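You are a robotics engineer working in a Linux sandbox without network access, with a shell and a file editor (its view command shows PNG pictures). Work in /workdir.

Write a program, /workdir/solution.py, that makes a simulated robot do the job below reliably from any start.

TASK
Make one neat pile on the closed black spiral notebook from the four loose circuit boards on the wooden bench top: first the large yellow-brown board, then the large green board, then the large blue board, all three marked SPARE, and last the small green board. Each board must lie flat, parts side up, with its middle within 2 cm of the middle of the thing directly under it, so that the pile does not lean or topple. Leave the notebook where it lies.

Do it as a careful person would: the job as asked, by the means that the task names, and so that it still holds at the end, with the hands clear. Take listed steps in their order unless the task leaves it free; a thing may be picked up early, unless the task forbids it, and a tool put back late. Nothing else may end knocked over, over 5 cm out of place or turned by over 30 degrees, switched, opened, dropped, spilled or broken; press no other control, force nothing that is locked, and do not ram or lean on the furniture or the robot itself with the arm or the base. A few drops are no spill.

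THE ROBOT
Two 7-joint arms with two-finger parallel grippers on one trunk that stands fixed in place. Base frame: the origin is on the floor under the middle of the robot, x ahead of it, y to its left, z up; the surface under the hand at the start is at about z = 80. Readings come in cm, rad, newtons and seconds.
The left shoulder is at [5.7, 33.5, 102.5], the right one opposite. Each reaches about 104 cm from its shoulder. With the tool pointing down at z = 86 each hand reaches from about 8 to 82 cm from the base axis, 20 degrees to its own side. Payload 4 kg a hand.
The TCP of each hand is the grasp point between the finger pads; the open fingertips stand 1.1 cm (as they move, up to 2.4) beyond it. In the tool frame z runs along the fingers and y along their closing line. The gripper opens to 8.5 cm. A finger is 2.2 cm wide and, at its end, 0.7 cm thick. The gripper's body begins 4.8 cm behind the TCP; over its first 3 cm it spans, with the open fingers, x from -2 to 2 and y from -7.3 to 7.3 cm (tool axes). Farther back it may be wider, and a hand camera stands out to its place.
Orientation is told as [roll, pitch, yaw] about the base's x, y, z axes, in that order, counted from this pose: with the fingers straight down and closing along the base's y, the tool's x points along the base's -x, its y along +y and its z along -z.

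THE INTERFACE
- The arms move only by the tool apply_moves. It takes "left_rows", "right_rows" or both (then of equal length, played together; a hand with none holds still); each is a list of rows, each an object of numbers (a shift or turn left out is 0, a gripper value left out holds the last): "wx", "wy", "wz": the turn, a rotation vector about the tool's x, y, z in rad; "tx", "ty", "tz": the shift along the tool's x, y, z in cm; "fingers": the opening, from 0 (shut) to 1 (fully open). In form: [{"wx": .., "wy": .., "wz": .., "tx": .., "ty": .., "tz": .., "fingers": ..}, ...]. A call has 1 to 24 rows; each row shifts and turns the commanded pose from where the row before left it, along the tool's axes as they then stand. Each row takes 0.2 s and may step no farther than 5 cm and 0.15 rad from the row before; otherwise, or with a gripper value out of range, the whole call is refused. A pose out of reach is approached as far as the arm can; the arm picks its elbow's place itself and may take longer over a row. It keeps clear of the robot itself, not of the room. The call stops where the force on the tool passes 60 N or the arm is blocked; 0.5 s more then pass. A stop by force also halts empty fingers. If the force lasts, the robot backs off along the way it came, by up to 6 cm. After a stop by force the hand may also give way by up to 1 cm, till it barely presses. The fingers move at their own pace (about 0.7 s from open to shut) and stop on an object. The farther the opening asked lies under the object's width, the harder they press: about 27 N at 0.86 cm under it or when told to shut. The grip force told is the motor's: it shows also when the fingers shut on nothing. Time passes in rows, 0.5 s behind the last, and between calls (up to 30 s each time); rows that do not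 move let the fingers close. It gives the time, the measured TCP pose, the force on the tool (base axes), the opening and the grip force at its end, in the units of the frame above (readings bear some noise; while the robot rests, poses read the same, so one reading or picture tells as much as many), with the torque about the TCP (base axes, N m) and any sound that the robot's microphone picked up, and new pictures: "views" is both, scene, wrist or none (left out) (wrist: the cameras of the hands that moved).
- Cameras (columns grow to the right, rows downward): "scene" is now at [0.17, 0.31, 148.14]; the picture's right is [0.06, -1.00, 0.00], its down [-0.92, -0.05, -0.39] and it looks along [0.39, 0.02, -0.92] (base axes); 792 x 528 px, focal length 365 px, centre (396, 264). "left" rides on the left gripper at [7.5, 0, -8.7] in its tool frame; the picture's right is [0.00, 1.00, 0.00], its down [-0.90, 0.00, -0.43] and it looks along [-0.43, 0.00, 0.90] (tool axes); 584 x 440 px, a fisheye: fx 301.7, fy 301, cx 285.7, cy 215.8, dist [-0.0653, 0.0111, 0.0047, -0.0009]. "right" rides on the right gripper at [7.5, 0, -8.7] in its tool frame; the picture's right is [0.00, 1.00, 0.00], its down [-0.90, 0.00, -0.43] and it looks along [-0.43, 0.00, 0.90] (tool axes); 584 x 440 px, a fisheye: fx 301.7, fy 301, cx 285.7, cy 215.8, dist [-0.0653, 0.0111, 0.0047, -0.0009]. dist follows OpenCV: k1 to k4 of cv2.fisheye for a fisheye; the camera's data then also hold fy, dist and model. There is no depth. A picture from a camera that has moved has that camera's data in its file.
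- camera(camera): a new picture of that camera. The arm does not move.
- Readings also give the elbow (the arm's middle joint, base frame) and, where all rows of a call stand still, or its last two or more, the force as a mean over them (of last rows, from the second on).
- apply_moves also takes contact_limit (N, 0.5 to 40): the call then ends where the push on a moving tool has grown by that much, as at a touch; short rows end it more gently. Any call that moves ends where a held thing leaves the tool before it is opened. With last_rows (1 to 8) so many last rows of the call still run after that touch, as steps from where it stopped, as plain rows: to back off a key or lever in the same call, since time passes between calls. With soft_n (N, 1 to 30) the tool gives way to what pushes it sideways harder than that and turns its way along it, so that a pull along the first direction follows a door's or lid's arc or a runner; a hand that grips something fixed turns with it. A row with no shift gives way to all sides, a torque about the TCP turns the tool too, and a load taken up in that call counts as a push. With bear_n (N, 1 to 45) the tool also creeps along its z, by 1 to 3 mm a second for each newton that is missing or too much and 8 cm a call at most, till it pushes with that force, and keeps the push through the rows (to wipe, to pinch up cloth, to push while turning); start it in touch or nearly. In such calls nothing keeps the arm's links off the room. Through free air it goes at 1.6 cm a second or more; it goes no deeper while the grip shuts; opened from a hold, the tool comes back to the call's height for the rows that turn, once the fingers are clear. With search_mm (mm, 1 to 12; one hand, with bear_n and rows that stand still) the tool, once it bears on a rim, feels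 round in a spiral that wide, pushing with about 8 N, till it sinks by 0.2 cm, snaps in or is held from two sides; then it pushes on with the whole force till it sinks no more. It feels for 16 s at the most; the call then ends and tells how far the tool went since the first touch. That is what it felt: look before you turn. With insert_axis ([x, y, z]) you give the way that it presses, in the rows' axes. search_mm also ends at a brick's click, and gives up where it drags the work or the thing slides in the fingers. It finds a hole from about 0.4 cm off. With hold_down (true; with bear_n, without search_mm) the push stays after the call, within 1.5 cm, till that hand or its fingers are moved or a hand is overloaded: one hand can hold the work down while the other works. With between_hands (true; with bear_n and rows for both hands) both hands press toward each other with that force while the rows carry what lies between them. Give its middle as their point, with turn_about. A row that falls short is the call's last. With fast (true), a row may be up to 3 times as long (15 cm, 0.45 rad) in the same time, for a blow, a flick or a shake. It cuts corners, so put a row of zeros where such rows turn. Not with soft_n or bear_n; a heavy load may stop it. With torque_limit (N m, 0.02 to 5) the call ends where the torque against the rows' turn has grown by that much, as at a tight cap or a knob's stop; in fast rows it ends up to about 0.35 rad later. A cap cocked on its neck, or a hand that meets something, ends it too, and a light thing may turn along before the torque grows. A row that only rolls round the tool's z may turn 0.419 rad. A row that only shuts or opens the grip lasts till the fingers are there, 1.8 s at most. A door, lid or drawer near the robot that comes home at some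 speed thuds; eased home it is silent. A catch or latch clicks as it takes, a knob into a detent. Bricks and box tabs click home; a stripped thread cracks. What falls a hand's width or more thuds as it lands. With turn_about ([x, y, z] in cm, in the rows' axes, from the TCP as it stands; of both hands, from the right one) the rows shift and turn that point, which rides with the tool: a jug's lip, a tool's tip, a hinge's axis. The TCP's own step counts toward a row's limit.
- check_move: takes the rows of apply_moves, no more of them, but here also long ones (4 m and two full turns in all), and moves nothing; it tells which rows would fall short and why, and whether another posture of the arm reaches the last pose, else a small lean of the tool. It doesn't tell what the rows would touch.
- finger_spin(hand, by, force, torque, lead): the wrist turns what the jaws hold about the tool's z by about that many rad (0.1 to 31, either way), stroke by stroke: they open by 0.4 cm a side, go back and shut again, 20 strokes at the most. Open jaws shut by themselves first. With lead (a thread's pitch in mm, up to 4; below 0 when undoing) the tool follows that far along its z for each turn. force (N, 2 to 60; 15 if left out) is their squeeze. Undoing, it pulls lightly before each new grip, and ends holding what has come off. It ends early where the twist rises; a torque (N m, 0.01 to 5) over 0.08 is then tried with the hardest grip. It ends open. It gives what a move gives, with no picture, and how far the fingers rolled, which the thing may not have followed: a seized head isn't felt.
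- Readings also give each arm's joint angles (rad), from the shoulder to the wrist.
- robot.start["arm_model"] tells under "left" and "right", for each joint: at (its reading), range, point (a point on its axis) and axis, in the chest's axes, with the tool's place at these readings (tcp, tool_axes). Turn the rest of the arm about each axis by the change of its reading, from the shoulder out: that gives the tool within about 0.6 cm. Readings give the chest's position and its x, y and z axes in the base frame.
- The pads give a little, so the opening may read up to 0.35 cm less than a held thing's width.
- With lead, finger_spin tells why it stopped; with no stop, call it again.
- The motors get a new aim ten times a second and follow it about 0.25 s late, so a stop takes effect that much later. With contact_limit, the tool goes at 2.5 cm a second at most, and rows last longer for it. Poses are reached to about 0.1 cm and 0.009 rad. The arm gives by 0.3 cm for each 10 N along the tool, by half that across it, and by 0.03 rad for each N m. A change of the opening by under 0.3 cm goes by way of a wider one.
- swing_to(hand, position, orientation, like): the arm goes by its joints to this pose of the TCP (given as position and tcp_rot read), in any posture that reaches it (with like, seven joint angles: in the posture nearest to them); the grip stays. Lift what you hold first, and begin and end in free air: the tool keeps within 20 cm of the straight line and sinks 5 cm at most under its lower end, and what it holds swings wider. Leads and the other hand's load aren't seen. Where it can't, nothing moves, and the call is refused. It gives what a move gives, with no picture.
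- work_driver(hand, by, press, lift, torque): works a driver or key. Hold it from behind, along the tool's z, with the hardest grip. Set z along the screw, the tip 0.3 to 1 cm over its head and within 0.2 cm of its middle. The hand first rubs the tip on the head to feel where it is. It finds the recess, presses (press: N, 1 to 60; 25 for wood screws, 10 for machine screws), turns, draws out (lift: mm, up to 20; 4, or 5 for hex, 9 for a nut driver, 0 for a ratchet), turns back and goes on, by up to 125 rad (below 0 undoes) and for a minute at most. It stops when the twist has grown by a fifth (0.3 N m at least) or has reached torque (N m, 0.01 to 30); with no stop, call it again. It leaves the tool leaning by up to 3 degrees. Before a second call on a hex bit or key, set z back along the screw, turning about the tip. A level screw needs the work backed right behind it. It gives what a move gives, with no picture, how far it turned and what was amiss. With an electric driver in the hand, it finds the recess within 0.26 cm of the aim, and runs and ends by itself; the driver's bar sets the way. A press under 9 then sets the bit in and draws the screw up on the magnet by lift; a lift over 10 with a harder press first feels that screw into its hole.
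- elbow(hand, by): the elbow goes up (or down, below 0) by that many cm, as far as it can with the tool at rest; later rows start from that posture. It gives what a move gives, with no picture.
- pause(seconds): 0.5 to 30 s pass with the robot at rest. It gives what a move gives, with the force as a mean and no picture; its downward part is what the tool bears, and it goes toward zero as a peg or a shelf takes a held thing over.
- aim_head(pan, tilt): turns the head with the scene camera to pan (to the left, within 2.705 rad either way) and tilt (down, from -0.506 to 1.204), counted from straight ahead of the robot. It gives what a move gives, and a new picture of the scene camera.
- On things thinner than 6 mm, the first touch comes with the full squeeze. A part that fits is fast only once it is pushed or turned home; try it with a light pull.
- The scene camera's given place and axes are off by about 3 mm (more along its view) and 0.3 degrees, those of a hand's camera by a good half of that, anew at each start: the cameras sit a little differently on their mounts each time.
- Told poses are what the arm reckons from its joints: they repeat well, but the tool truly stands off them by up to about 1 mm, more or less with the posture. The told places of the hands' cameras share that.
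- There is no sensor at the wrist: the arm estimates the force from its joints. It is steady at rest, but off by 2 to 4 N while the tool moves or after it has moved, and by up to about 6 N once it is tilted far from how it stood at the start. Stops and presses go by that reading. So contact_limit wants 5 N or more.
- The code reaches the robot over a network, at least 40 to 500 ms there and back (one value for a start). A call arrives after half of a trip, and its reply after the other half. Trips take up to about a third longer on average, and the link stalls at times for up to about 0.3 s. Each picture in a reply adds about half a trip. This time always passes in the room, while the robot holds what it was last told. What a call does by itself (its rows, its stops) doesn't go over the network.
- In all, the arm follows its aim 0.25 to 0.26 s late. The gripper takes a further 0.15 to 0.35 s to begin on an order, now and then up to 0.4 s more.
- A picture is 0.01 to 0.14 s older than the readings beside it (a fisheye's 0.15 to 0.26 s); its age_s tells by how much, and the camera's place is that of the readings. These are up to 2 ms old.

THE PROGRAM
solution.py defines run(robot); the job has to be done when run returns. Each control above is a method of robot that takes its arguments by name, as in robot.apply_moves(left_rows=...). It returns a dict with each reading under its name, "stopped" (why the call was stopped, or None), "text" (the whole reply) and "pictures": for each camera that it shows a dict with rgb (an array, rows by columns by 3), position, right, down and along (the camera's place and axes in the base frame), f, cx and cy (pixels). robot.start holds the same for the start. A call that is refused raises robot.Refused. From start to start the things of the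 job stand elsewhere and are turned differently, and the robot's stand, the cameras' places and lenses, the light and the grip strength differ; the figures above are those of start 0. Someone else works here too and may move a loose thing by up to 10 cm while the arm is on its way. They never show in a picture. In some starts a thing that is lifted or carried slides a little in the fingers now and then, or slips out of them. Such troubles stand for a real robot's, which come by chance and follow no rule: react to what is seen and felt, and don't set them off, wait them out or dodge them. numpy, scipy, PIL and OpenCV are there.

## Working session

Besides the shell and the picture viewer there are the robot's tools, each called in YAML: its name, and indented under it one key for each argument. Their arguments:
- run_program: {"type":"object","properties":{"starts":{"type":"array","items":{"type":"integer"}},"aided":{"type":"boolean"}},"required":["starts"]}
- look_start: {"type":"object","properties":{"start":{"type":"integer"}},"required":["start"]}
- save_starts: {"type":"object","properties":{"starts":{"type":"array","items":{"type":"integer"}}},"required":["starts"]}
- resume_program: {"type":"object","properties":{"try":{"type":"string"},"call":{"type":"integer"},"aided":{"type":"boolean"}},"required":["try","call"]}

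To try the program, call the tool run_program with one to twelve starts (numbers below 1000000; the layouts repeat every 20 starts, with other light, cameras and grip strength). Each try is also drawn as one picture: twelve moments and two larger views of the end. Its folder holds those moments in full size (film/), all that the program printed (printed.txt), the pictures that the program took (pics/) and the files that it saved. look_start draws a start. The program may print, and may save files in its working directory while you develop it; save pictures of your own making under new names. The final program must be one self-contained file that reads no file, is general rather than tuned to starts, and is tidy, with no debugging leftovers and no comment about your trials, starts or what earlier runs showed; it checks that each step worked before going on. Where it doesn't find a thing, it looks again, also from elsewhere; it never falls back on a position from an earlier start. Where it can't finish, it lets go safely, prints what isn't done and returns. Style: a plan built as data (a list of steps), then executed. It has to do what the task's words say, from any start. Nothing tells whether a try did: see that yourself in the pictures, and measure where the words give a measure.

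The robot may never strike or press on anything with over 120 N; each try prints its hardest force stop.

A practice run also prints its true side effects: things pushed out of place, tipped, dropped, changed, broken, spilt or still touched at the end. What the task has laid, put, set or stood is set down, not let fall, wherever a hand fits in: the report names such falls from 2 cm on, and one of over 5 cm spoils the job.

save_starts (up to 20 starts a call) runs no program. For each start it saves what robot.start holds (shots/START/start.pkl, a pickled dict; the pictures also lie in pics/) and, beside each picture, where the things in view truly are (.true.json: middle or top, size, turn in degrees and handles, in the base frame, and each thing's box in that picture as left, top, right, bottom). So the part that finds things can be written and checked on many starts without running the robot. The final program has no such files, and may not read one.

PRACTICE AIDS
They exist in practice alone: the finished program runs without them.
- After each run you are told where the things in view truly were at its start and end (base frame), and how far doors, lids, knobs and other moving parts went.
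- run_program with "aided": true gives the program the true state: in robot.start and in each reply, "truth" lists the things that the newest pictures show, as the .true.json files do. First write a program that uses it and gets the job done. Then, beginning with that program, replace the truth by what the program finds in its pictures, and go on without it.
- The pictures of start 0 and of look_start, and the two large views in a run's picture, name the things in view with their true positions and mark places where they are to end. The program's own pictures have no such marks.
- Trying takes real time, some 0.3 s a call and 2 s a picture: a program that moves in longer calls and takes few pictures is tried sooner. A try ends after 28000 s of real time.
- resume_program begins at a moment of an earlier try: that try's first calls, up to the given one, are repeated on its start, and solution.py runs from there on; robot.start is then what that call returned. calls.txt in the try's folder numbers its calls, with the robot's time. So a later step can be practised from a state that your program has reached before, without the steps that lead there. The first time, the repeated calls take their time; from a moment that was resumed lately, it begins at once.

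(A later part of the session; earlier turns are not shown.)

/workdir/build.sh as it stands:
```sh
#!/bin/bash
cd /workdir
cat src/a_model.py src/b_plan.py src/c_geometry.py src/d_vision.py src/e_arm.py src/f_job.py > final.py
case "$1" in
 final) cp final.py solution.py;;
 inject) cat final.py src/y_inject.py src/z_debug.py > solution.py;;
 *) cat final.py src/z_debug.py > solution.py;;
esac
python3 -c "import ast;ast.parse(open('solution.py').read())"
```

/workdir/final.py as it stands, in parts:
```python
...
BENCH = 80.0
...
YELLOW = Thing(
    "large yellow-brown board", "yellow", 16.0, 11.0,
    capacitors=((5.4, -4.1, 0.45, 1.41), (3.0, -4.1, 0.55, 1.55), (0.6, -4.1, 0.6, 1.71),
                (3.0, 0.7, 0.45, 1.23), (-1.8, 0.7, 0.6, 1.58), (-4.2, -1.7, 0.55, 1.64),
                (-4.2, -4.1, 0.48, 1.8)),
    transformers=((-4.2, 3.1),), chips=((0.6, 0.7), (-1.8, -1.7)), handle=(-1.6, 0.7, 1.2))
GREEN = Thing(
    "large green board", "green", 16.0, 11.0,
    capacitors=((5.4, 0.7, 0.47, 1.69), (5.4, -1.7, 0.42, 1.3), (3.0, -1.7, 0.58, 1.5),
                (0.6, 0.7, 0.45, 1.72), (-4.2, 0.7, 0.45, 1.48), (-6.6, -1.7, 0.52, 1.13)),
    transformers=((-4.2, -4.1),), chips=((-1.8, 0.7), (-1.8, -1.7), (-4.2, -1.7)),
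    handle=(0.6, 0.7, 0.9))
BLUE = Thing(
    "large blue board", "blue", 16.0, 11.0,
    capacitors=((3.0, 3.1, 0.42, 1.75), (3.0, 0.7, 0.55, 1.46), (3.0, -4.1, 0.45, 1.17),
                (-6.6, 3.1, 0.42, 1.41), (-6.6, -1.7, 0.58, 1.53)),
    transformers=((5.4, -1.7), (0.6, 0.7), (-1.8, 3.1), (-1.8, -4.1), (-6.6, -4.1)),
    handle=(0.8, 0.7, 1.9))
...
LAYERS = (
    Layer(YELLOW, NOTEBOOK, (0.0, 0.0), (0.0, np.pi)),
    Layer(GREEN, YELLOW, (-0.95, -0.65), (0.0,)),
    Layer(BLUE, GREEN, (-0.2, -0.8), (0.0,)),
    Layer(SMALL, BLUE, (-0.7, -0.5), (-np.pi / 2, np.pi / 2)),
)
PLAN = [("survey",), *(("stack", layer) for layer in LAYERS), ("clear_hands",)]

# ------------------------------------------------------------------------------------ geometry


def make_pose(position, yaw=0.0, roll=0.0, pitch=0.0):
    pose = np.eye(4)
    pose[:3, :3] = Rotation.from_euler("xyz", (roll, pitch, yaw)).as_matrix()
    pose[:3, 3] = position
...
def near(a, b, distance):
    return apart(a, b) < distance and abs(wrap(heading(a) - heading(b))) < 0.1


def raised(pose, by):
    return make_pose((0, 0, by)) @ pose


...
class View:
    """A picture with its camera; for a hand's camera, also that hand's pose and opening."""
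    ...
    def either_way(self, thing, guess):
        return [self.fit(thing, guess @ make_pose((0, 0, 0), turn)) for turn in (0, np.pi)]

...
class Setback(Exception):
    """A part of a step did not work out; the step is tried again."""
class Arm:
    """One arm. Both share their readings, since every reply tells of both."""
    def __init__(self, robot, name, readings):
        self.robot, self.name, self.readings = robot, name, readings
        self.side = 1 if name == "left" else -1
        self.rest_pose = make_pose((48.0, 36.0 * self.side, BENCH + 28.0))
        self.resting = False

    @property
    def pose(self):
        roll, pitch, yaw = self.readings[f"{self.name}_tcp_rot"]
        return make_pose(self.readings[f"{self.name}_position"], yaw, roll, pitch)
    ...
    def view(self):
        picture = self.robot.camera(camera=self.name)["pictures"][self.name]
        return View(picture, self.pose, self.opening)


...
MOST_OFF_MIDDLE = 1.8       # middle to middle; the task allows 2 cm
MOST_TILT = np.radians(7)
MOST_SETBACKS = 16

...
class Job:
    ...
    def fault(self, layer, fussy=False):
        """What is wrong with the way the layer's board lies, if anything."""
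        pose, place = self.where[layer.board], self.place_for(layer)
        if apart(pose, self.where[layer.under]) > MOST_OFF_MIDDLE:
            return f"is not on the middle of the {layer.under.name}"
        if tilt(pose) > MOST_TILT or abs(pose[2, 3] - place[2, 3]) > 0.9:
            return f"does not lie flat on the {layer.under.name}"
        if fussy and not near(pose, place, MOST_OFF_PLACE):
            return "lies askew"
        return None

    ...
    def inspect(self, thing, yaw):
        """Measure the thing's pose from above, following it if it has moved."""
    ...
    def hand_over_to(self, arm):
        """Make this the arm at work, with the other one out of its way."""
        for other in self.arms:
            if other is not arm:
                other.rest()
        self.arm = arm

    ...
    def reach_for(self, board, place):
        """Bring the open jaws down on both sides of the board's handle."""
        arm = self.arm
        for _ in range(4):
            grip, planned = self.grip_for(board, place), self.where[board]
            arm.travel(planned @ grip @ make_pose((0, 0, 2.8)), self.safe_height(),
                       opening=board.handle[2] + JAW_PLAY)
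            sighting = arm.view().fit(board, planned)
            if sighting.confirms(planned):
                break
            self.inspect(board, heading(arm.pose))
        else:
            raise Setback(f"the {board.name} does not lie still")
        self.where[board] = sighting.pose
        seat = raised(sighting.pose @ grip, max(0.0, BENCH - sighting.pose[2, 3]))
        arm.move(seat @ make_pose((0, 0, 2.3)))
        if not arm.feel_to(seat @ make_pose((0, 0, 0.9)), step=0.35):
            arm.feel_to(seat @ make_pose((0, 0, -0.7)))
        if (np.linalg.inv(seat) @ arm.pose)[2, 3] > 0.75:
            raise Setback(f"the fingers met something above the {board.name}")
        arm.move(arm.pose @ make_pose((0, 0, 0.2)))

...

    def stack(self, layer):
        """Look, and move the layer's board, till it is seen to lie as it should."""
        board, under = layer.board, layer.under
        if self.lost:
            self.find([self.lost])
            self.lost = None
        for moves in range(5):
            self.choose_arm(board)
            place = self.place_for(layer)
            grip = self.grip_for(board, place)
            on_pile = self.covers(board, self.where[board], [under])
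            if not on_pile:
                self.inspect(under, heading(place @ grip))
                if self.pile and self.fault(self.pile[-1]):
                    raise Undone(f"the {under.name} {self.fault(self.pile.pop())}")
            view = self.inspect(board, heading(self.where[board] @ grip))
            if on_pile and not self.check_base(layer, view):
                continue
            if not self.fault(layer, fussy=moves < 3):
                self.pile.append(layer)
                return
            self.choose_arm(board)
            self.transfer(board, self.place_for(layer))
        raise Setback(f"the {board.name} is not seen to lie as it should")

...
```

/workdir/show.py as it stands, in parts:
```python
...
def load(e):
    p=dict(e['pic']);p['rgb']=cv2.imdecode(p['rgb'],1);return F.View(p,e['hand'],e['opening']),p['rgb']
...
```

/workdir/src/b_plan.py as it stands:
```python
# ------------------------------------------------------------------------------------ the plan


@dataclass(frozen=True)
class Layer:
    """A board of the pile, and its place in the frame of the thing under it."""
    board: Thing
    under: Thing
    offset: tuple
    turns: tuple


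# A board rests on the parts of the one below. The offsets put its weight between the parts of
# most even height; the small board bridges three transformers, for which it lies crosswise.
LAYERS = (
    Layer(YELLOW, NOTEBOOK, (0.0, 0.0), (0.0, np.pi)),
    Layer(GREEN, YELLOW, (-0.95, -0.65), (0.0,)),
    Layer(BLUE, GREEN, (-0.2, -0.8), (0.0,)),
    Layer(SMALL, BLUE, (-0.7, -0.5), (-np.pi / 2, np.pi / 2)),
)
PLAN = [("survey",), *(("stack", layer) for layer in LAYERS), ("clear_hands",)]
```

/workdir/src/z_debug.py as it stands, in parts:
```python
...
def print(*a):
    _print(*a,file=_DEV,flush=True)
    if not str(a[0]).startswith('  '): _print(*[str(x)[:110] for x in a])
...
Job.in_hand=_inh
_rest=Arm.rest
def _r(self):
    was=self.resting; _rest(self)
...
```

run_program:
  starts: [116]
  aided: true

```text
start 116: the program ran to its end; ended at 420 s after 209 calls; force stops 0; side effects: none; picture: runs/020_start116/film.png
truly, at the start (base frame, cm): spare circuit board middle [34.9, -14.1, 80.9], turned 90.0 degrees; notebook middle [40.7, 7.7, 80.6], turned -118.0 degrees; spare circuit board middle [40.4, 31.0, 80.9], turned 90.0 degrees; spare circuit board middle [33.9, 47.5, 80.9], turned 90.0 degrees; scrap circuit board middle [50.0, -26.2, 80.8], turned 90.0 degrees; wall mount rail middle [61.8, 29.0, 82.8], turned 92.0 degrees; aa battery middle [43.5, 73.0, 80.7], turned 100.0 degrees; mains lead plug middle [33.4, 75.1, 84.2], turned 90.0 degrees; long screwdriver middle [62.8, -0.4, 83.2], turned 91.0 degrees; clear fuse middle [50.0, 75.5, 80.3], turned 115.0 degrees; tool drawer middle [41.7, 59.7, 66.3], slid to -0.0 (shut 0.0, open 28.0); aa battery middle [61.0, 76.5, 80.7], turned 165.0 degrees; test socket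 switch middle [32.9, 83.1, 83.7], turned to -12.0 degrees (shut -12.0, open 12.0); spares drawer middle [41.7, -2.7, 66.3], slid to 0.0 (shut 0.0, open 28.0); mains lead connector middle [55.5, 82.0, 80.7], turned -110.0 degrees
truly, at the end (base frame, cm): spare circuit board middle [40.8, 7.3, 82.2], turned 62.0 degrees; notebook middle [40.7, 7.7, 80.6], turned -118.0 degrees; spare circuit board middle [39.8, 7.2, 83.9], turned 61.0 degrees; spare circuit board middle [39.5, 6.6, 85.6], turned 61.0 degrees; scrap circuit board middle [38.5, 6.5, 87.2], turned 152.0 degrees; wall mount rail middle [61.8, 29.0, 82.8], turned 92.0 degrees; screw dish middle [58.5, -49.6, 81.0], turned 90.0 degrees; long screwdriver middle [62.8, -0.4, 83.2], turned 91.0 degrees; repair slip middle [74.0, -48.5, 80.1], its own corners [[76.1, -54.6, 80.0], [80.4, -48.4, 80.0], [71.8, -42.4, 80.0], [67.6, -48.6, 80.0]], 100% lying open
truly, parts that move: tool drawer slides from 0 (shut) to 280 (open) mm: -0 at the start, -0 to -0 on the way, -0 at the end; test socket switch turns from -12 (shut) to 12 (open) degrees: -12 at the start, -12 to -12 on the way, -12 at the end; spares drawer slides from 0 (shut) to 280 (open) mm: 0 at the start, 0 to 0 on the way, 0 at the end
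Setback: the large blue board does not lie flat on the large green board
Setback: the large blue board does not lie flat on the large green board
Setback: the large blue board does not lie flat on the large green board
Setback: the large blue board does not lie flat on the large green board
Setback: the large blue board does not lie flat on the large green board
Setback: the large blue board does not lie flat on the large green board
Setback: the large blue board does not lie flat on the large green board
Setback: the large blue board does not lie flat on the large green board
Setback: the large blue board does not lie flat on the large green board
Setback: the large blue board does not lie flat on the large green board
Setback: the large blue board does not lie flat on the large green board
Setback: the large blue board does not lie flat on the large green board
The four boards are piled on the notebook.
END 0.41 t0 z82.2 | 1.00 t2 z83.9 | 0.67 t1 z85.6 | 1.00 t1 z87.2
```

View /workdir/runs/019_start116/film.png

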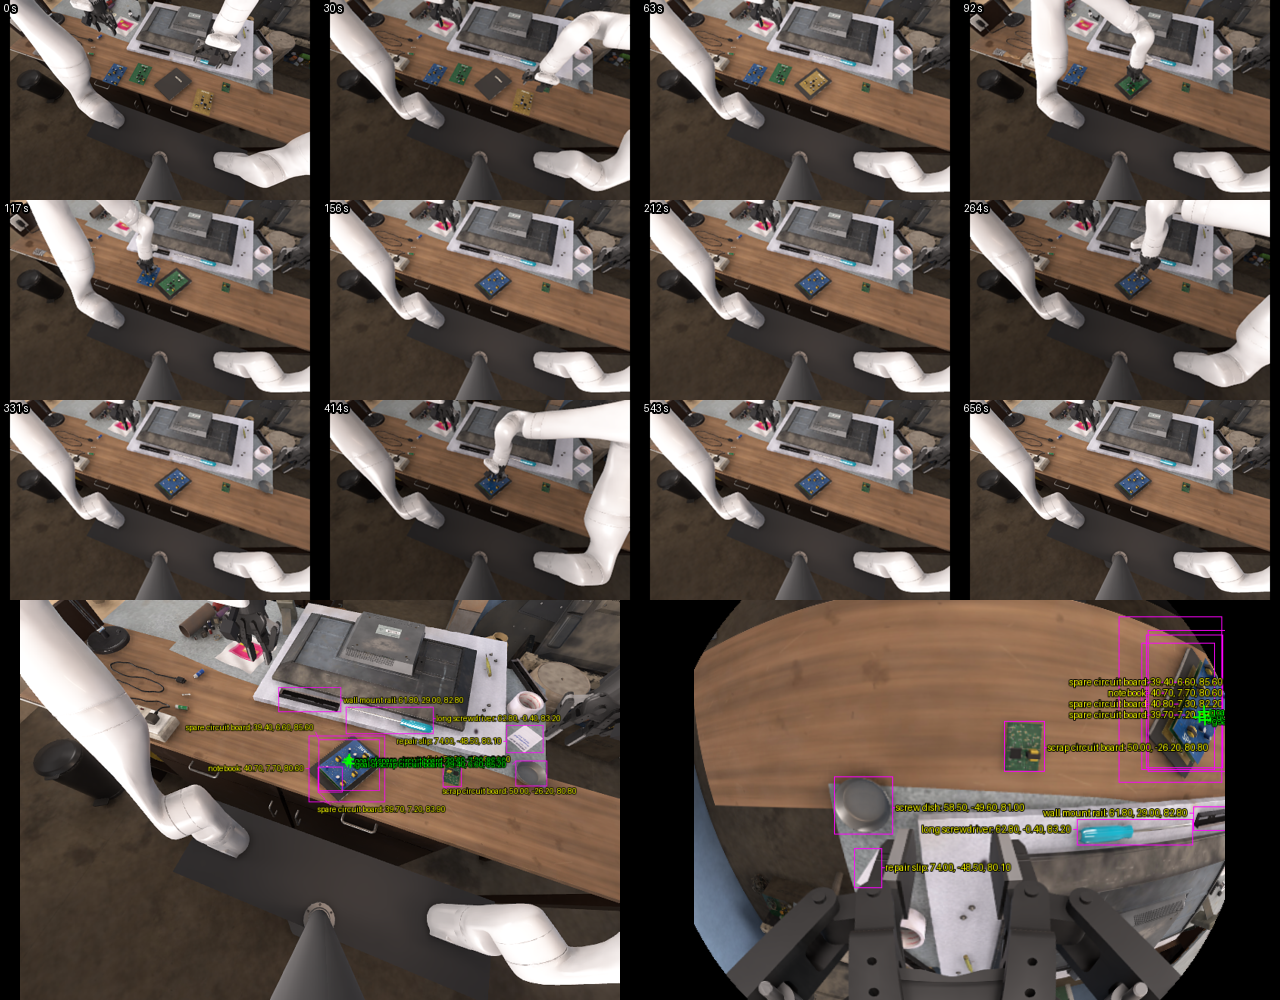

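```bash
cd /workdir && grep -v -E "hold|rest " runs/020_start116/dev.txt | cut -c1-150 | sed -n 1,62p
```

```text
  v3 c8 t28 spot/inspect   noteb  seen 1.00 o 0.78 p 0.62 @ 40.7   7.2 80.00  -28 t0.0 err  0.03 -0.52  0.03 yaw 179.6 tilt 0.0/0
  v3 c8 t28 spot/inspect   noteb  seen 1.00 o 0.78 p 0.62 @ 40.7   7.2 80.00  152 t0.0 err  0.03 -0.52  0.03 yaw -0.4 tilt 0.0/0
  v3 c8 t28 search/spot    noteb  seen 1.00 o 0.78 p 0.62 @ 40.7   7.2 80.00  -28 t0.0 err  0.03 -0.51  0.03 yaw 179.7 tilt 0.0/0
  v3 c8 t28 search/spot    noteb  seen 1.00 o 0.78 p 0.62 @ 40.7   7.2 80.00  152 t0.0 err  0.03 -0.51  0.03 yaw -0.3 tilt 0.0/0
  v4 c10 t30 spot/inspect   yello  seen 1.00 o 1.00 p 0.93 @ 34.7 -14.1 80.63    0 t0.2 err -0.15 -0.04  0.63 yaw  0.0 tilt 0.2/0
  v5 c12 t32 reach_for/pick_up yello  seen 0.65 o 1.00 p 0.89 @ 34.8 -14.1 80.65    0 t0.2 err -0.05 -0.01  0.65 yaw  0.1 tilt 0.2/0
  v6 c17 t40 pick_up/transfer yello  seen 0.50 o 1.00 p 0.89 @ 34.8 -14.1 80.68    0 t0.2 err -0.14 -0.04  0.68 yaw  0.1 tilt 0.2/0
  v7 c20 t43 in_hand/_inh   yello  seen 0.50 o 1.00 p 0.95 @ 34.8 -14.1 82.83    0 t0.2 err -0.10 -0.01  0.63 yaw  0.1 tilt 0.2/0
  v8 c22 t44 in_hand/_inh   yello  seen 0.50 o 1.00 p 0.95 @ 36.8 -12.0 82.77   -0 t0.2 err -0.17 -0.05  0.67 yaw -0.0 tilt 0.2/0
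  v9 c24 t47 in_hand/_inh   yello  seen 0.50 o 1.00 p 0.89 @ 40.7   7.1 82.83  -28 t0.0 err -0.17  0.01  0.63 yaw -0.2 tilt 0.0/0
  v10 c27 t51 in_hand/_inh   yello  seen 0.50 o 1.00 p 0.89 @ 40.7   7.3 81.99  -28 t0.1 err -0.11 -0.03  0.69 yaw -0.1 tilt 0.1/0
  v11 c32 t56 spot/inspect   yello  seen 1.00 o 1.00 p 0.97 @ 40.7   7.2 81.98  -28 t0.1 err -0.13 -0.08  0.68 yaw -0.3 tilt 0.1/0
  v11 c32 t56 spot/check_base noteb  seen 0.77 o 0.91 p 0.73 @ 40.6   7.2 80.00  -28 t0.0 err -0.05 -0.53  0.03 yaw 180.0 tilt 0.0/0
  v11 c32 t56 spot/check_base noteb  seen 0.77 o 0.91 p 0.73 @ 40.6   7.2 80.00  152 t0.0 err -0.05 -0.53  0.03 yaw -0.0 tilt 0.0/0
  v11 c32 t56 search/spot    noteb  seen 0.44 o 0.66 p 0.53 @ 19.6 -11.7 80.00  -90 t0.0 err -21.10 -19.41  0.03 yaw 117.9 tilt 0.0/0
  v11 c32 t56 search/spot    noteb  seen 0.44 o 0.66 p 0.53 @ 19.6 -11.7 80.00   90 t0.0 err -21.10 -19.41  0.03 yaw -62.1 tilt 0.0/0
  v11 c32 t56 search/spot    noteb  seen 0.40 o 0.68 p 0.54 @ 19.6 -19.3 80.00  -90 t0.0 err -21.10 -27.02  0.02 yaw 118.0 tilt 0.0/0
  v11 c32 t56 search/spot    noteb  seen 0.40 o 0.68 p 0.54 @ 19.6 -19.3 80.00   90 t0.0 err -21.10 -27.02  0.02 yaw -62.0 tilt 0.0/0
  v12 c36 t67 spot/inspect   yello  seen 1.00 o 1.00 p 0.99 @ 40.9   7.2 81.08  -28 t0.3 err  0.09 -0.06 -0.22 yaw -0.2 tilt 0.3/0
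  v13 c38 t70 spot/inspect   green  seen 1.00 o 1.00 p 0.95 @ 40.4  31.0 79.67    0 t0.1 err  0.03 -0.01 -0.37 yaw  0.1 tilt 0.1/0
  v14 c40 t72 reach_for/pick_up green  seen 0.68 o 1.00 p 0.88 @ 40.4  31.0 79.69    0 t0.0 err -0.04 -0.01 -0.35 yaw  0.1 tilt 0.0/0
  v15 c45 t78 pick_up/transfer green  seen 0.57 o 1.00 p 0.88 @ 40.4  30.9 79.74    0 t0.2 err -0.03 -0.08 -0.30 yaw  0.1 tilt 0.2/0
  v16 c48 t82 in_hand/_inh   green  seen 0.57 o 1.00 p 0.93 @ 40.4  30.9 82.83    0 t0.2 err -0.02 -0.12 -0.31 yaw  0.0 tilt 0.2/0
  v17 c50 t84 in_hand/_inh   green  seen 0.57 o 1.00 p 0.93 @ 39.7  23.7 82.83    0 t0.4 err -0.07 -0.12 -0.21 yaw  0.1 tilt 0.4/0
  v18 c52 t87 in_hand/_inh   green  seen 0.57 o 1.00 p 0.96 @ 39.9   7.2 84.50  -28 t0.9 err -0.02 -0.03 -0.24 yaw -0.3 tilt 0.9/0
  v19 c55 t92 in_hand/_inh   green  seen 0.57 o 1.00 p 0.96 @ 39.8   7.1 82.81  -28 t1.6 err  0.00 -0.06 -0.23 yaw  0.7 tilt 1.6/2
  v20 c60 t97 spot/inspect   green  seen 1.00 o 0.90 p 0.94 @ 39.8   7.2 82.72  -28 t2.0 err  0.02 -0.03 -0.32 yaw  0.6 tilt 2.0/2
  v20 c60 t97 check_base/stack yello  seen 1.00 o 0.85 p 0.21 @ 40.2   7.0 83.23  -28 t2.1 err  0.36 -0.23  0.23 yaw  0.8 tilt 2.1/2
  rim large yello shift 0.00 err  0.09 -0.06 -0.22 yaw -0.2 tilt 0.3/0
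  v21 c62 t99 spot/inspect   green  seen 1.00 o 0.89 p 0.90 @ 39.8   7.2 82.77  -28 t1.9 err  0.01 -0.03 -0.27 yaw  0.5 tilt 1.9/2
  v22 c64 t102 spot/inspect   blue   seen 1.00 o 0.99 p 0.90 @ 33.9  47.4 79.67    0 t0.7 err  0.02 -0.07 -0.36 yaw  0.1 tilt 0.7/0
  v23 c66 t104 reach_for/pick_up blue   seen 0.67 o 0.98 p 0.78 @ 33.9  47.4 79.75    0 t0.9 err  0.01 -0.11 -0.28 yaw  0.1 tilt 0.9/0
  v24 c71 t111 pick_up/transfer blue   seen 0.52 o 1.00 p 0.60 @ 33.9  47.4 79.70    0 t0.6 err -0.02 -0.08 -0.33 yaw  0.2 tilt 0.6/0
  v25 c74 t114 in_hand/_inh   blue   seen 0.55 o 1.00 p 0.68 @ 33.9  47.3 82.96    0 t0.7 err -0.06 -0.13 -0.26 yaw  0.2 tilt 0.7/0
  v26 c76 t117 in_hand/_inh   blue   seen 0.55 o 1.00 p 0.70 @ 39.2  24.1 83.01   -0 t0.4 err -0.03 -0.12 -0.21 yaw -0.1 tilt 0.4/1
  v27 c78 t120 in_hand/_inh   blue   seen 0.55 o 1.00 p 0.62 @ 39.5   6.6 86.03  -29 t0.3 err -0.02 -0.02 -0.19 yaw -0.7 tilt 0.3/1
  v28 c81 t125 in_hand/_inh   blue   seen 0.55 o 1.00 p 0.65 @ 39.3   6.6 84.51  -29 t0.2 err -0.02 -0.00 -0.21 yaw -0.7 tilt 0.2/1
  v29 c86 t130 spot/inspect   blue   seen 1.00 o 0.97 p 0.89 @ 39.3   6.6 84.44  -28 t1.3 err  0.04 -0.01 -0.29 yaw -0.3 tilt 1.3/1
  v29 c86 t130 check_base/stack green  seen 1.00 o 0.86 p 0.30 @ 39.6   6.6 84.96  -29 t1.9 err  0.36  0.00  0.22 yaw -0.6 tilt 1.9/1
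  rim large green shift 0.10 err -0.03 -0.12 -0.27 yaw  0.5 tilt 1.9/2
  v30 c90 t145 spot/inspect   blue   seen 1.00 o 0.95 p 0.90 @ 39.1   6.7 85.46  -28 t1.0 err -0.23  0.08  0.74 yaw -0.4 tilt 1.0/1
Setback: the large blue board does not lie flat on the large green board
  v31 c94 t159 spot/inspect   blue   seen 1.00 o 0.98 p 0.94 @ 39.1   6.6 85.42  -28 t0.5 err -0.15 -0.03  0.70 yaw -0.4 tilt 0.5/1
  v31 c94 t159 check_base/stack green  seen 1.00 o 0.52 p 0.27 @ 39.2   7.9 82.56  -29 t4.7 err -0.68  0.77 -0.48 yaw -0.2 tilt 4.7/2
  rim large green shift 0.10 err  0.01 -0.03 -0.27 yaw  0.5 tilt 1.9/2
  v32 c96 t161 reach_for/pick_up blue   seen 0.73 o 0.95 p 0.92 @ 39.1   6.6 85.47  -28 t1.0 err -0.14  0.00  0.75 yaw -0.4 tilt 1.0/1
  v33 c101 t168 pick_up/transfer blue   seen 0.58 o 0.90 p 0.88 @ 39.1   6.6 85.41  -28 t0.6 err -0.15 -0.00  0.69 yaw -0.4 tilt 0.6/1
  v34 c104 t171 in_hand/_inh   blue   seen 0.59 o 0.90 p 0.87 @ 39.1   6.5 87.00  -28 t0.7 err -0.13 -0.01  0.68 yaw  0.5 tilt 0.7/1
  v35 c106 t173 in_hand/_inh   blue   seen 0.59 o 0.90 p 0.85 @ 39.3   6.5 87.05  -28 t0.1 err -0.18  0.03  0.63 yaw  0.5 tilt 0.1/0
  v36 c109 t176 in_hand/_inh   blue   seen 0.59 o 0.90 p 0.85 @ 39.3   6.6 85.42  -28 t0.6 err -0.19  0.03  0.69 yaw  0.5 tilt 0.6/1
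  v37 c114 t181 spot/inspect   blue   seen 1.00 o 0.98 p 0.95 @ 39.3   6.6 85.40  -29 t0.8 err -0.22 -0.04  0.67 yaw  0.5 tilt 0.8/1
  v37 c114 t181 check_base/stack green  seen 1.00 o 0.47 p 0.39 @ 40.3   7.3 82.70  -29 t4.3 err  0.48  0.13 -0.34 yaw -0.1 tilt 4.3/2
  rim large green shift 0.10 err -0.03 -0.12 -0.27 yaw  0.5 tilt 1.9/2
  v38 c116 t185 spot/inspect   blue   seen 1.00 o 0.97 p 0.90 @ 39.3   6.7 85.44  -28 t1.2 err -0.22  0.06  0.72 yaw  0.5 tilt 1.2/1
Setback: the large blue board does not lie flat on the large green board
  v39 c120 t199 spot/inspect   blue   seen 1.00 o 0.98 p 0.95 @ 39.3   6.6 85.39  -29 t0.6 err -0.20 -0.02  0.67 yaw  0.5 tilt 0.6/1
  v39 c120 t199 check_base/stack green  seen 1.00 o 0.57 p 0.21 @ 39.3   7.9 82.67  -29 t6.5 err -0.51  0.80 -0.38 yaw -0.3 tilt 6.5/2
  rim large green shift 0.00 err -0.03 -0.12 -0.27 yaw  0.5 tilt 1.9/2
  v40 c122 t202 spot/inspect   blue   seen 1.00 o 0.98 p 0.88 @ 39.3   6.7 85.44  -28 t1.2 err -0.23  0.08  0.71 yaw  0.5 tilt 1.2/1
Setback: the large blue board does not lie flat on the large green board
  v41 c126 t216 spot/inspect   blue   seen 1.00 o 0.99 p 0.89 @ 39.3   6.6 85.37  -29 t0.8 err -0.19 -0.03  0.65 yaw  0.5 tilt 0.8/1
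  v41 c126 t216 check_base/stack green  seen 1.00 o 0.66 p 0.20 @ 39.4   7.7 83.02  -28 t2.2 err -0.42  0.49 -0.02 yaw  0.9 tilt 2.2/2
```

```bash
cd /workdir && python3 - <<'E'
def edit(p,pairs):
    s=open(p).read()
    for old,new in pairs:
        assert s.count(old)==1,old
        s=s.replace(old,new)
    open(p,'w').write(s)
edit('src/b_plan.py',[
('''PLAN = [("survey",), *(("stack", layer) for layer in LAYERS), ("clear_hands",)]
''','''PLAN = [
    ("survey",),
    ("calibrate", "left"),
    ("calibrate", "right"),
    *(("stack", layer) for layer in LAYERS),
    ("clear_hands",),
]
''')])
edit('src/e_arm.py',[
('''        self.resting = False

    @property
    def pose(self):''','''        self.resting = False
        self.camera_error = np.zeros(3)  # told less true place of the camera, in the hand's frame

    @property
    def pose(self):'''),
('''        return View(picture, self.pose, self.opening)
''','''        position = picture["position"] - self.pose[:3, :3] @ self.camera_error
        return View(dict(picture, position=position), self.pose, self.opening)
''')])
edit('src/f_job.py',[
("        seat = raised(sighting.pose @ grip, max(0.0, BENCH - sighting.pose[2, 3]))\n","        seat = sighting.pose @ grip\n"),
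("abs(pose[2, 3] - place[2, 3]) > 0.9:","abs(pose[2, 3] - place[2, 3]) > MOST_OFF_HEIGHT:"),
("MOST_TILT = np.radians(7)\n","MOST_OFF_HEIGHT = 1.2       # less than the height of a layer\nMOST_TILT = np.radians(7)\n"),
('''    def stack(self, layer):
''','''    def calibrate(self, name):
        """Measure how a hand's camera sits, from opposite looks at a board on the bench."""
        arm = next(arm for arm in self.arms if arm.name == name)
        self.hand_over_to(arm)
        board = min((YELLOW, GREEN, BLUE), key=lambda b: abs(self.where[b][1, 3] - 25 * arm.side))
        looks = []
        for yaw in (0.0, np.pi, 0.0):
            self.inspect(board, yaw)
            looks.append(self.where[board])
        first, opposite, last = looks
        error = np.append((first - opposite)[:2, 3] / 2, (first + opposite)[2, 3] / 2 - BENCH)
        if not (near(first, last, 0.3) and near(first, opposite, 2.0)):
            raise Setback(f"the {board.name} does not lie still")
        arm.camera_error += error

    def stack(self, layer):
''')])
s=open('src/z_debug.py').read()
s=s.replace("_rest=Arm.rest\n","""_cal=Job.calibrate
def _c(self,name):
    _cal(self,name); print('  CAL',name,self.arm.camera_error.round(2))
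Job.calibrate=_c
_rest=Arm.rest
""")
open('src/z_debug.py','w').write(s)
E
./build.sh && awk 'length>100' final.py
```

```text
(no output)
```

run_program:
  starts: [116,52,54,28,56,58]
  aided: true

```text
start 116: the program ran to its end; ended at 228 s after 142 calls; force stops 0; side effects: none; picture: runs/021_start116/film.png
truly, at the start (base frame, cm): spare circuit board middle [34.9, -14.1, 80.9], turned 90.0 degrees; notebook middle [40.7, 7.7, 80.6], turned -118.0 degrees; spare circuit board middle [40.4, 31.0, 80.9], turned 90.0 degrees; spare circuit board middle [33.9, 47.5, 80.9], turned 90.0 degrees; scrap circuit board middle [50.0, -26.2, 80.8], turned 90.0 degrees; wall mount rail middle [61.8, 29.0, 82.8], turned 92.0 degrees; aa battery middle [43.5, 73.0, 80.7], turned 100.0 degrees; mains lead plug middle [33.4, 75.1, 84.2], turned 90.0 degrees; long screwdriver middle [62.8, -0.4, 83.2], turned 91.0 degrees; clear fuse middle [50.0, 75.5, 80.3], turned 115.0 degrees; tool drawer middle [41.7, 59.7, 66.3], slid to -0.0 (shut 0.0, open 28.0); aa battery middle [61.0, 76.5, 80.7], turned 165.0 degrees; test socket switch middle [32.9, 83.1, 83.7], turned to -12.0 degrees (shut -12.0, open 12.0); spares drawer middle [41.7, -2.7, 66.3], slid to 0.0 (shut 0.0, open 28.0); mains lead connector middle [55.5, 82.0, 80.7], turned -110.0 degrees
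truly, at the end (base frame, cm): spare circuit board middle [40.6, 7.5, 82.2], turned 61.0 degrees; notebook middle [40.7, 7.7, 80.6], turned -118.0 degrees; spare circuit board middle [39.5, 7.4, 83.9], turned 61.0 degrees; spare circuit board middle [39.1, 6.7, 85.6], turned 61.0 degrees; scrap circuit board middle [38.3, 6.7, 87.2], turned 151.0 degrees; wall mount rail middle [61.8, 29.0, 82.8], turned 92.0 degrees; screw dish middle [58.5, -49.6, 81.0], turned 90.0 degrees; long screwdriver middle [62.8, -0.4, 83.2], turned 91.0 degrees; repair slip middle [74.0, -48.5, 80.1], its own corners [[76.1, -54.6, 80.0], [80.4, -48.4, 80.0], [71.8, -42.4, 80.0], [67.6, -48.6, 80.0]], 100% lying open
truly, parts that move: tool drawer slides from 0 (shut) to 280 (open) mm: -0 at the start, -0 to -0 on the way, -0 at the end; test socket switch turns from -12 (shut) to 12 (open) degrees: -12 at the start, -12 to -12 on the way, -12 at the end; spares drawer slides from 0 (shut) to 280 (open) mm: 0 at the start, 0 to 0 on the way, 0 at the end
The four boards are piled on the notebook.
END 0.22 t0 z82.2 | 1.10 t2 z83.9 | 0.81 t1 z85.6 | 0.80 t1 z87.2

start 52: the program ran to its end; ended at 237 s after 143 calls; force stops 0; side effects: none; picture: runs/021_start52/film.png
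truly, at the start (base frame, cm): spare circuit board middle [46.5, -15.9, 80.9], turned 90.0 degrees; notebook middle [41.1, 4.4, 80.6], turned 92.0 degrees; spare circuit board middle [45.3, 31.6, 80.9], turned 90.0 degrees; spare circuit board middle [51.2, 49.5, 80.9], turned 90.0 degrees; scrap circuit board middle [47.4, -32.7, 80.8], turned 90.0 degrees; wall mount rail middle [66.8, 29.0, 82.8], turned 92.0 degrees; aa battery middle [48.5, 73.0, 80.7], turned 100.0 degrees; long screwdriver middle [67.8, -0.4, 83.2], turned 91.0 degrees; clear fuse middle [55.0, 75.5, 80.3], turned 115.0 degrees; spares drawer middle [46.7, -2.7, 66.3], slid to 0.0 (shut 0.0, open 28.0); tool drawer middle [46.7, 59.7, 66.3], slid to -0.0 (shut 0.0, open 28.0); mains lead plug middle [38.4, 75.1, 84.2], turned 90.0 degrees; aa battery middle [66.0, 76.5, 80.7], turned 165.0 degrees; plastic bag middle [83.9, 64.9, 80.4]
truly, at the end (base frame, cm): spare circuit board middle [41.1, 4.6, 82.2], turned 93.0 degrees; notebook middle [41.1, 4.4, 80.6], turned 92.0 degrees; spare circuit board middle [40.1, 3.9, 83.9], turned 92.0 degrees; spare circuit board middle [39.9, 3.1, 85.6], turned 92.0 degrees; scrap circuit board middle [39.2, 2.6, 87.2], turned 2.0 degrees; wall mount rail middle [66.8, 29.0, 82.8], turned 92.0 degrees; screw dish middle [63.5, -49.6, 81.0], turned 90.0 degrees; long screwdriver middle [67.8, -0.4, 83.2], turned 91.0 degrees; repair slip middle [79.0, -48.5, 80.1], its own corners [[81.1, -54.6, 80.0], [85.4, -48.4, 80.0], [76.8, -42.4, 80.0], [72.6, -48.6, 80.0]], 100% lying open
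truly, parts that move: spares drawer slides from 0 (shut) to 280 (open) mm: 0 at the start, 0 to 0 on the way, 0 at the end; tool drawer slides from 0 (shut) to 280 (open) mm: -0 at the start, -0 to -0 on the way, -0 at the end; test socket switch turns from -12 (shut) to 12 (open) degrees: -12 at the start, -12 to -12 on the way, -12 at the end
The four boards are piled on the notebook.
END 0.20 t0 z82.2 | 1.22 t2 z83.9 | 0.82 t1 z85.6 | 0.86 t1 z87.2

start 54: the program ran to its end; ended at 244 s after 135 calls; force stops 0; side effects: none; picture: runs/021_start54/film.png
truly, at the start (base frame, cm): spare circuit board middle [51.4, -12.4, 80.9], turned 90.0 degrees; notebook middle [51.0, 5.0, 80.6], turned 90.0 degrees; spare circuit board middle [50.8, 21.8, 80.9], turned 90.0 degrees; spare circuit board middle [52.4, 43.3, 80.9], turned 90.0 degrees; scrap circuit board middle [51.3, -29.8, 80.8], turned 90.0 degrees; long screwdriver middle [72.8, -0.4, 83.2], turned 91.0 degrees; wall mount rail middle [71.8, 29.0, 82.8], turned 92.0 degrees; spares drawer middle [51.7, -2.7, 66.3], slid to 0.0 (shut 0.0, open 28.0)
truly, at the end (base frame, cm): spare circuit board middle [51.2, 5.2, 82.2], turned 90.0 degrees; notebook middle [51.0, 5.0, 80.6], turned 90.0 degrees; spare circuit board middle [50.2, 4.4, 83.9], turned 90.0 degrees; spare circuit board middle [50.0, 3.6, 85.6], turned 90.0 degrees; scrap circuit board middle [49.3, 2.9, 87.2], turned -179.0 degrees; wall mount rail middle [71.8, 29.0, 82.8], turned 92.0 degrees; screw dish middle [68.5, -49.6, 81.0], turned 90.0 degrees; long screwdriver middle [72.8, -0.4, 83.2], turned 91.0 degrees
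truly, parts that move: spares drawer slides from 0 (shut) to 280 (open) mm: 0 at the start, 0 to 0 on the way, 0 at the end; tool drawer slides from 0 (shut) to 280 (open) mm: -0 at the start, -0 to -0 on the way, -0 at the end; test socket switch turns from -12 (shut) to 12 (open) degrees: -12 at the start, -12 to -12 on the way, -12 at the end
The four boards are piled on the notebook.
END 0.28 t0 z82.2 | 1.28 t2 z83.9 | 0.82 t1 z85.6 | 0.99 t1 z87.2

start 28: the program ran to its end; ended at 244 s after 135 calls; force stops 0; side effects: none; picture: runs/021_start28/film.png
truly, at the start (base frame, cm): spare circuit board middle [54.7, -31.7, 80.9], turned 90.0 degrees; notebook middle [48.9, -5.5, 80.6], turned 139.0 degrees; spare circuit board middle [55.0, 14.7, 80.9], turned 90.0 degrees; spare circuit board middle [58.1, 48.7, 80.9], turned 90.0 degrees; scrap circuit board middle [58.1, -52.4, 80.8], turned 90.0 degrees; wall mount rail middle [71.8, 19.0, 82.8], turned 92.0 degrees; long screwdriver middle [72.8, -10.4, 83.2], turned 91.0 degrees; spares drawer middle [51.7, -12.7, 66.3], slid to 0.0 (shut 0.0, open 28.0)
truly, at the end (base frame, cm): spare circuit board middle [48.6, -5.2, 82.2], turned 139.0 degrees; notebook middle [48.9, -5.5, 80.6], turned 139.0 degrees; spare circuit board middle [48.4, -6.4, 83.9], turned 139.0 degrees; spare circuit board middle [48.9, -7.1, 85.6], turned 139.0 degrees; scrap circuit board middle [48.8, -8.0, 87.2], turned 49.0 degrees; mains lead plug middle [43.4, 65.1, 84.2], turned 90.0 degrees; wall mount rail middle [71.8, 19.0, 82.8], turned 92.0 degrees; aa battery middle [53.5, 63.0, 80.7], turned 100.0 degrees; long screwdriver middle [72.8, -10.4, 83.2], turned 91.0 degrees; screw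 dish middle [68.5, -59.6, 81.0], turned 90.0 degrees; tool drawer middle [51.7, 49.7, 66.3], slid to -0.0 (shut 0.0, open 28.0); test socket switch middle [42.9, 73.1, 83.7], turned to -12.0 degrees (shut -12.0, open 12.0)
truly, parts that move: spares drawer slides from 0 (shut) to 280 (open) mm: 0 at the start, 0 to 0 on the way, 0 at the end; tool drawer slides from 0 (shut) to 280 (open) mm: -0 at the start, -0 to -0 on the way, -0 at the end; test socket switch turns from -12 (shut) to 12 (open) degrees: -12 at the start, -12 to -12 on the way, -12 at the end
The four boards are piled on the notebook.
END 0.42 t0 z82.2 | 1.22 t2 z83.9 | 0.86 t1 z85.6 | 0.91 t1 z87.2

start 56: the program ran to its end; ended at 219 s after 135 calls; force stops 0; side effects: none; picture: runs/021_start56/film.png
truly, at the start (base frame, cm): spare circuit board middle [34.9, -14.1, 80.9], turned 90.0 degrees; notebook middle [40.7, 7.7, 80.6], turned -118.0 degrees; spare circuit board middle [40.4, 31.0, 80.9], turned 90.0 degrees; spare circuit board middle [33.9, 47.5, 80.9], turned 90.0 degrees; scrap circuit board middle [50.0, -26.2, 80.8], turned 90.0 degrees; wall mount rail middle [61.8, 29.0, 82.8], turned 92.0 degrees; long screwdriver middle [62.8, -0.4, 83.2], turned 91.0 degrees; spares drawer middle [41.7, -2.7, 66.3], slid to 0.0 (shut 0.0, open 28.0); aa battery middle [43.5, 73.0, 80.7], turned 100.0 degrees; mains lead plug middle [33.4, 75.1, 84.2], turned 90.0 degrees; clear fuse middle [50.0, 75.5, 80.3], turned 115.0 degrees; tool drawer middle [41.7, 59.7, 66.3], slid to -0.0 (shut 0.0, open 28.0); aa battery middle [61.0, 76.5, 80.7], turned 165.0 degrees
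truly, at the end (base frame, cm): spare circuit board middle [40.5, 7.4, 82.2], turned 62.0 degrees; notebook middle [40.7, 7.7, 80.6], turned -118.0 degrees; spare circuit board middle [39.4, 7.2, 83.9], turned 62.0 degrees; spare circuit board middle [39.0, 6.6, 85.6], turned 62.0 degrees; scrap circuit board middle [38.2, 6.6, 87.2], turned 152.0 degrees; wall mount rail middle [61.8, 29.0, 82.8], turned 92.0 degrees; screw dish middle [58.5, -49.6, 81.0], turned 90.0 degrees; long screwdriver middle [62.8, -0.4, 83.2], turned 91.0 degrees; repair slip middle [74.0, -48.5, 80.1], its own corners [[76.1, -54.6, 80.0], [80.4, -48.4, 80.0], [71.8, -42.4, 80.0], [67.6, -48.6, 80.0]], 100% lying open
truly, parts that move: spares drawer slides from 0 (shut) to 280 (open) mm: 0 at the start, 0 to 0 on the way, 0 at the end; tool drawer slides from 0 (shut) to 280 (open) mm: -0 at the start, -0 to -0 on the way, -0 at the end; test socket switch turns from -12 (shut) to 12 (open) degrees: -12 at the start, -12 to -12 on the way, -12 at the end
The four boards are piled on the notebook.
END 0.36 t0 z82.2 | 1.12 t2 z83.9 | 0.72 t1 z85.6 | 0.80 t1 z87.2

start 58: the program ran to its end; ended at 216 s after 132 calls; force stops 0; side effects: none; picture: runs/021_start58/film.png
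truly, at the start (base frame, cm): spare circuit board middle [39.3, -15.3, 80.9], turned 90.0 degrees; notebook middle [41.9, 5.8, 80.6], turned -53.0 degrees; spare circuit board middle [44.2, 29.4, 80.9], turned 90.0 degrees; spare circuit board middle [47.1, 51.3, 80.9], turned 90.0 degrees; scrap circuit board middle [53.4, -42.6, 80.8], turned 90.0 degrees; wall mount rail middle [66.8, 24.0, 82.8], turned 92.0 degrees; long screwdriver middle [67.8, -5.4, 83.2], turned 91.0 degrees; aa battery middle [48.5, 68.0, 80.7], turned 100.0 degrees; mains lead plug middle [38.4, 70.1, 84.2], turned 90.0 degrees; clear fuse middle [55.0, 70.5, 80.3], turned 115.0 degrees; spares drawer middle [46.7, -7.7, 66.3], slid to 0.0 (shut 0.0, open 28.0); tool drawer middle [46.6, 54.7, 66.3], slid to -0.0 (shut 0.0, open 28.0)
truly, at the end (base frame, cm): spare circuit board middle [42.1, 5.8, 82.2], turned 127.0 degrees; notebook middle [41.9, 5.8, 80.6], turned -53.0 degrees; spare circuit board middle [41.7, 4.7, 83.9], turned 127.0 degrees; spare circuit board middle [41.9, 3.9, 85.6], turned 127.0 degrees; scrap circuit board middle [41.7, 3.0, 87.2], turned 37.0 degrees; wall mount rail middle [66.8, 24.0, 82.8], turned 92.0 degrees; screw dish middle [63.5, -54.6, 81.0], turned 90.0 degrees; long screwdriver middle [67.8, -5.4, 83.2], turned 91.0 degrees; aa battery middle [48.5, 68.0, 80.7], turned 100.0 degrees; mains lead plug middle [38.4, 70.1, 84.2], turned 90.0 degrees; mount bolt middle [84.5, -37.5, 82.4], turned 70.0 degrees
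truly, parts that move: spares drawer slides from 0 (shut) to 280 (open) mm: 0 at the start, 0 to 0 on the way, 0 at the end; tool drawer slides from 0 (shut) to 280 (open) mm: -0 at the start, -0 to -0 on the way, -0 at the end; test socket switch turns from -12 (shut) to 12 (open) degrees: -12 at the start, -12 to -12 on the way, -12 at the end
The four boards are piled on the notebook.
END 0.20 t0 z82.2 | 1.17 t2 z83.9 | 0.82 t1 z85.6 | 0.92 t1 z87.2
```

```bash
cd /workdir && grep -H -E "CAL|Setback|END" runs/021_*/dev.txt | cut -c1-140; python3 stats.py 021
```

```text
runs/021_start116/dev.txt:  CAL left [ 0.04 -0.07 -0.34]
runs/021_start116/dev.txt:  CAL right [ 0.03 -0.09  0.69]
runs/021_start116/dev.txt:END 0.22 t0 z82.2 | 1.10 t2 z83.9 | 0.81 t1 z85.6 | 0.80 t1 z87.2
runs/021_start28/dev.txt:  CAL left [-0.05 -0.18 -0.25]
runs/021_start28/dev.txt:  CAL right [-0.19  0.08  0.47]
runs/021_start28/dev.txt:END 0.42 t0 z82.2 | 1.22 t2 z83.9 | 0.86 t1 z85.6 | 0.91 t1 z87.2
runs/021_start52/dev.txt:  CAL left [-0.51 -0.03  0.13]
runs/021_start52/dev.txt:  CAL right [ 0.12  0.01 -0.1 ]
runs/021_start52/dev.txt:END 0.20 t0 z82.2 | 1.22 t2 z83.9 | 0.82 t1 z85.6 | 0.86 t1 z87.2
runs/021_start54/dev.txt:  CAL left [ 0.06  0.01 -0.53]
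runs/021_start54/dev.txt:  CAL right [-0.03 -0.13  0.02]
runs/021_start54/dev.txt:END 0.28 t0 z82.2 | 1.28 t2 z83.9 | 0.82 t1 z85.6 | 0.99 t1 z87.2
runs/021_start56/dev.txt:  CAL left [ 0.27  0.13 -0.1 ]
runs/021_start56/dev.txt:  CAL right [0.03 0.02 0.14]
runs/021_start56/dev.txt:END 0.36 t0 z82.2 | 1.12 t2 z83.9 | 0.72 t1 z85.6 | 0.80 t1 z87.2
runs/021_start58/dev.txt:  CAL left [-0.18 -0.13  0.29]
runs/021_start58/dev.txt:  CAL right [-0.18 -0.24  0.14]
runs/021_start58/dev.txt:END 0.20 t0 z82.2 | 1.17 t2 z83.9 | 0.82 t1 z85.6 | 0.92 t1 z87.2
021_start116 ('20', 'reach_for', 'green') [0.66, 0.05, 0.21, -3.22, 4.95, -0.04, 3.1, 2.5, 0.0]
021_start28 ('17', 'spot', 'noteb') [0.67, 0.66, 0.52, -0.05, 0.07, 0.02, -0.1, 0.0, 0.0]
021_start52 ('20', 'reach_for', 'green') [0.68, 0.12, 0.26, -5.68, 2.7, 0.13, -5.6, 5.8, 0.0]
021_start56 hold large green handle at -0.13 0.02 -0.40 tilt 4.6 yaw -178.9 w 0.92
021_start56 hold large green handle at -0.16 0.05 -0.45 tilt 3.8 yaw -179.2 w 0.92
021_start56 hold small green handle at 0.04 0.09 -0.45 tilt 3.8 yaw -179.9 w 1.89
('check_base', 'blue') 6 seen 1.00 o 0.93 p 0.68 xy 0.13 z 0.10 tilt 0.2
('in_hand', 'blue') 24 seen 0.53 o 0.90 p 0.58 xy 0.22 z 0.26 tilt 0.9
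('in_hand', 'green') 24 seen 0.55 o 0.90 p 0.81 xy 0.19 z 0.21 tilt 1.0
('in_hand', 'small') 24 seen 0.49 o 0.91 p 0.73 xy 0.21 z 0.19 tilt 2.4
('in_hand', 'yello') 23 seen 0.50 o 0.95 p 0.79 xy 0.19 z 0.13 tilt 0.6
('pick_up', 'blue') 6 seen 0.52 o 0.90 p 0.59 xy 0.20 z 0.25 tilt 0.7
('pick_up', 'green') 6 seen 0.55 o 0.96 p 0.86 xy 0.19 z 0.25 tilt 0.5
('pick_up', 'small') 6 seen 0.73 o 0.97 p 0.78 xy 0.24 z 0.16 tilt 1.9
('pick_up', 'yello') 6 seen 0.50 o 0.98 p 0.85 xy 0.16 z 0.11 tilt 0.5
('reach_for', 'blue') 6 seen 0.67 o 0.94 p 0.75 xy 0.18 z 0.23 tilt 0.4
('reach_for', 'green') 6 seen 0.67 o 0.97 p 0.88 xy 0.18 z 0.26 tilt 0.5
('reach_for', 'small') 6 seen 0.76 o 0.97 p 0.68 xy 0.21 z 0.17 tilt 1.5
('reach_for', 'yello') 6 seen 0.64 o 0.97 p 0.88 xy 0.18 z 0.13 tilt 0.5
('search', 'green') 2 seen 0.77 o 0.99 p 0.96 xy 0.18 z 0.10 tilt 0.4
('search', 'noteb') 4 seen 0.70 o 0.81 p 0.65 xy 0.29 z 0.02 tilt 0.0
('search', 'small') 2 seen 1.00 o 0.95 p 0.64 xy 0.20 z 0.10 tilt 1.6
('spot', 'blue') 18 seen 1.00 o 0.95 p 0.85 xy 0.21 z 0.33 tilt 0.7
('spot', 'green') 38 seen 1.00 o 0.92 p 0.85 xy 0.59 z 0.59 tilt 1.1
('spot', 'noteb') 12 seen 0.67 o 0.66 p 0.52 xy 0.34 z 0.02 tilt 0.0
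('spot', 'small') 12 seen 1.00 o 0.92 p 0.64 xy 0.20 z 0.23 tilt 1.7
('spot', 'yello') 36 seen 1.00 o 1.00 p 0.96 xy 0.43 z 0.70 tilt 0.8
```

```bash
cd /workdir && cat > nb.py <<'E'
import sys,glob,pickle,numpy as np,cv2
sys.path.insert(0,'/workdir')
import final as F, show
from multiprocessing import Pool
def one(f):
    out=[]
    try: L=pickle.load(open(f,'rb'))
    except Exception: return out
    for i,e in enumerate(L):
        fits=[x for x in e['fits'] if x[0]=='notebook' and x[5][0]=='spot']
        if not fits or not e['truth']: continue
        T=e['truth']; T=T['things'] if isinstance(T,dict) else T
        t=[t for t in T if 'notebook' in t['name']]
        if not t: continue
        v,_=show.load(e); s=max(v.either_way(F.NOTEBOOK,fits[0][1]),key=lambda s:s.score)
        out.append((f.split('/')[1],i,fits[0][5][1],round(s.seen,2),round(s.outline,2),round(float(np.linalg.norm(s.pose[:2,3]-t[0]['centre'][:2])),2),s.sure))
    return out
if __name__=='__main__':
    fs=sorted(sum((glob.glob(f'runs/{r}_*/log.pkl') for r in sys.argv[1:]),[]))
    with Pool(4) as p: R=sum(p.map(one,fs),[])
    for kind in ('inspect','check_base'):
        r=sorted([x for x in R if x[2]==kind],key=lambda x:x[4]); print(kind,len(r),'median',np.median([x[4] for x in r]),'max err',max(x[5] for x in r))
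        for x in r[:7]: print('  ',*x)
E
python3 nb.py 011 013 014 015 016 017 020 021
```

```text
inspect 59 median 0.95 max err 0.66
   013_start25 3 inspect 1.0 0.66 0.47 True
   016_start52 3 inspect 1.0 0.74 0.24 True
   013_start32 3 inspect 1.0 0.76 0.02 True
   014_start48 3 inspect 0.83 0.76 0.37 True
   015_start52 3 inspect 1.0 0.76 0.25 True
   020_start116 3 inspect 1.0 0.78 0.52 True
   014_start49 3 inspect 0.79 0.81 0.41 True
check_base 59 median 0.92 max err 0.64
   021_start28 17 check_base 0.67 0.66 0.08 True
   013_start25 18 check_base 0.69 0.68 0.43 True
   017_start76 11 check_base 0.7 0.73 0.22 True
   011_start16 11 check_base 0.67 0.76 0.4 True
   021_start58 16 check_base 0.69 0.76 0.2 True
   014_start41 17 check_base 0.7 0.78 0.46 True
   014_start49 10 check_base 0.67 0.78 0.43 True
```

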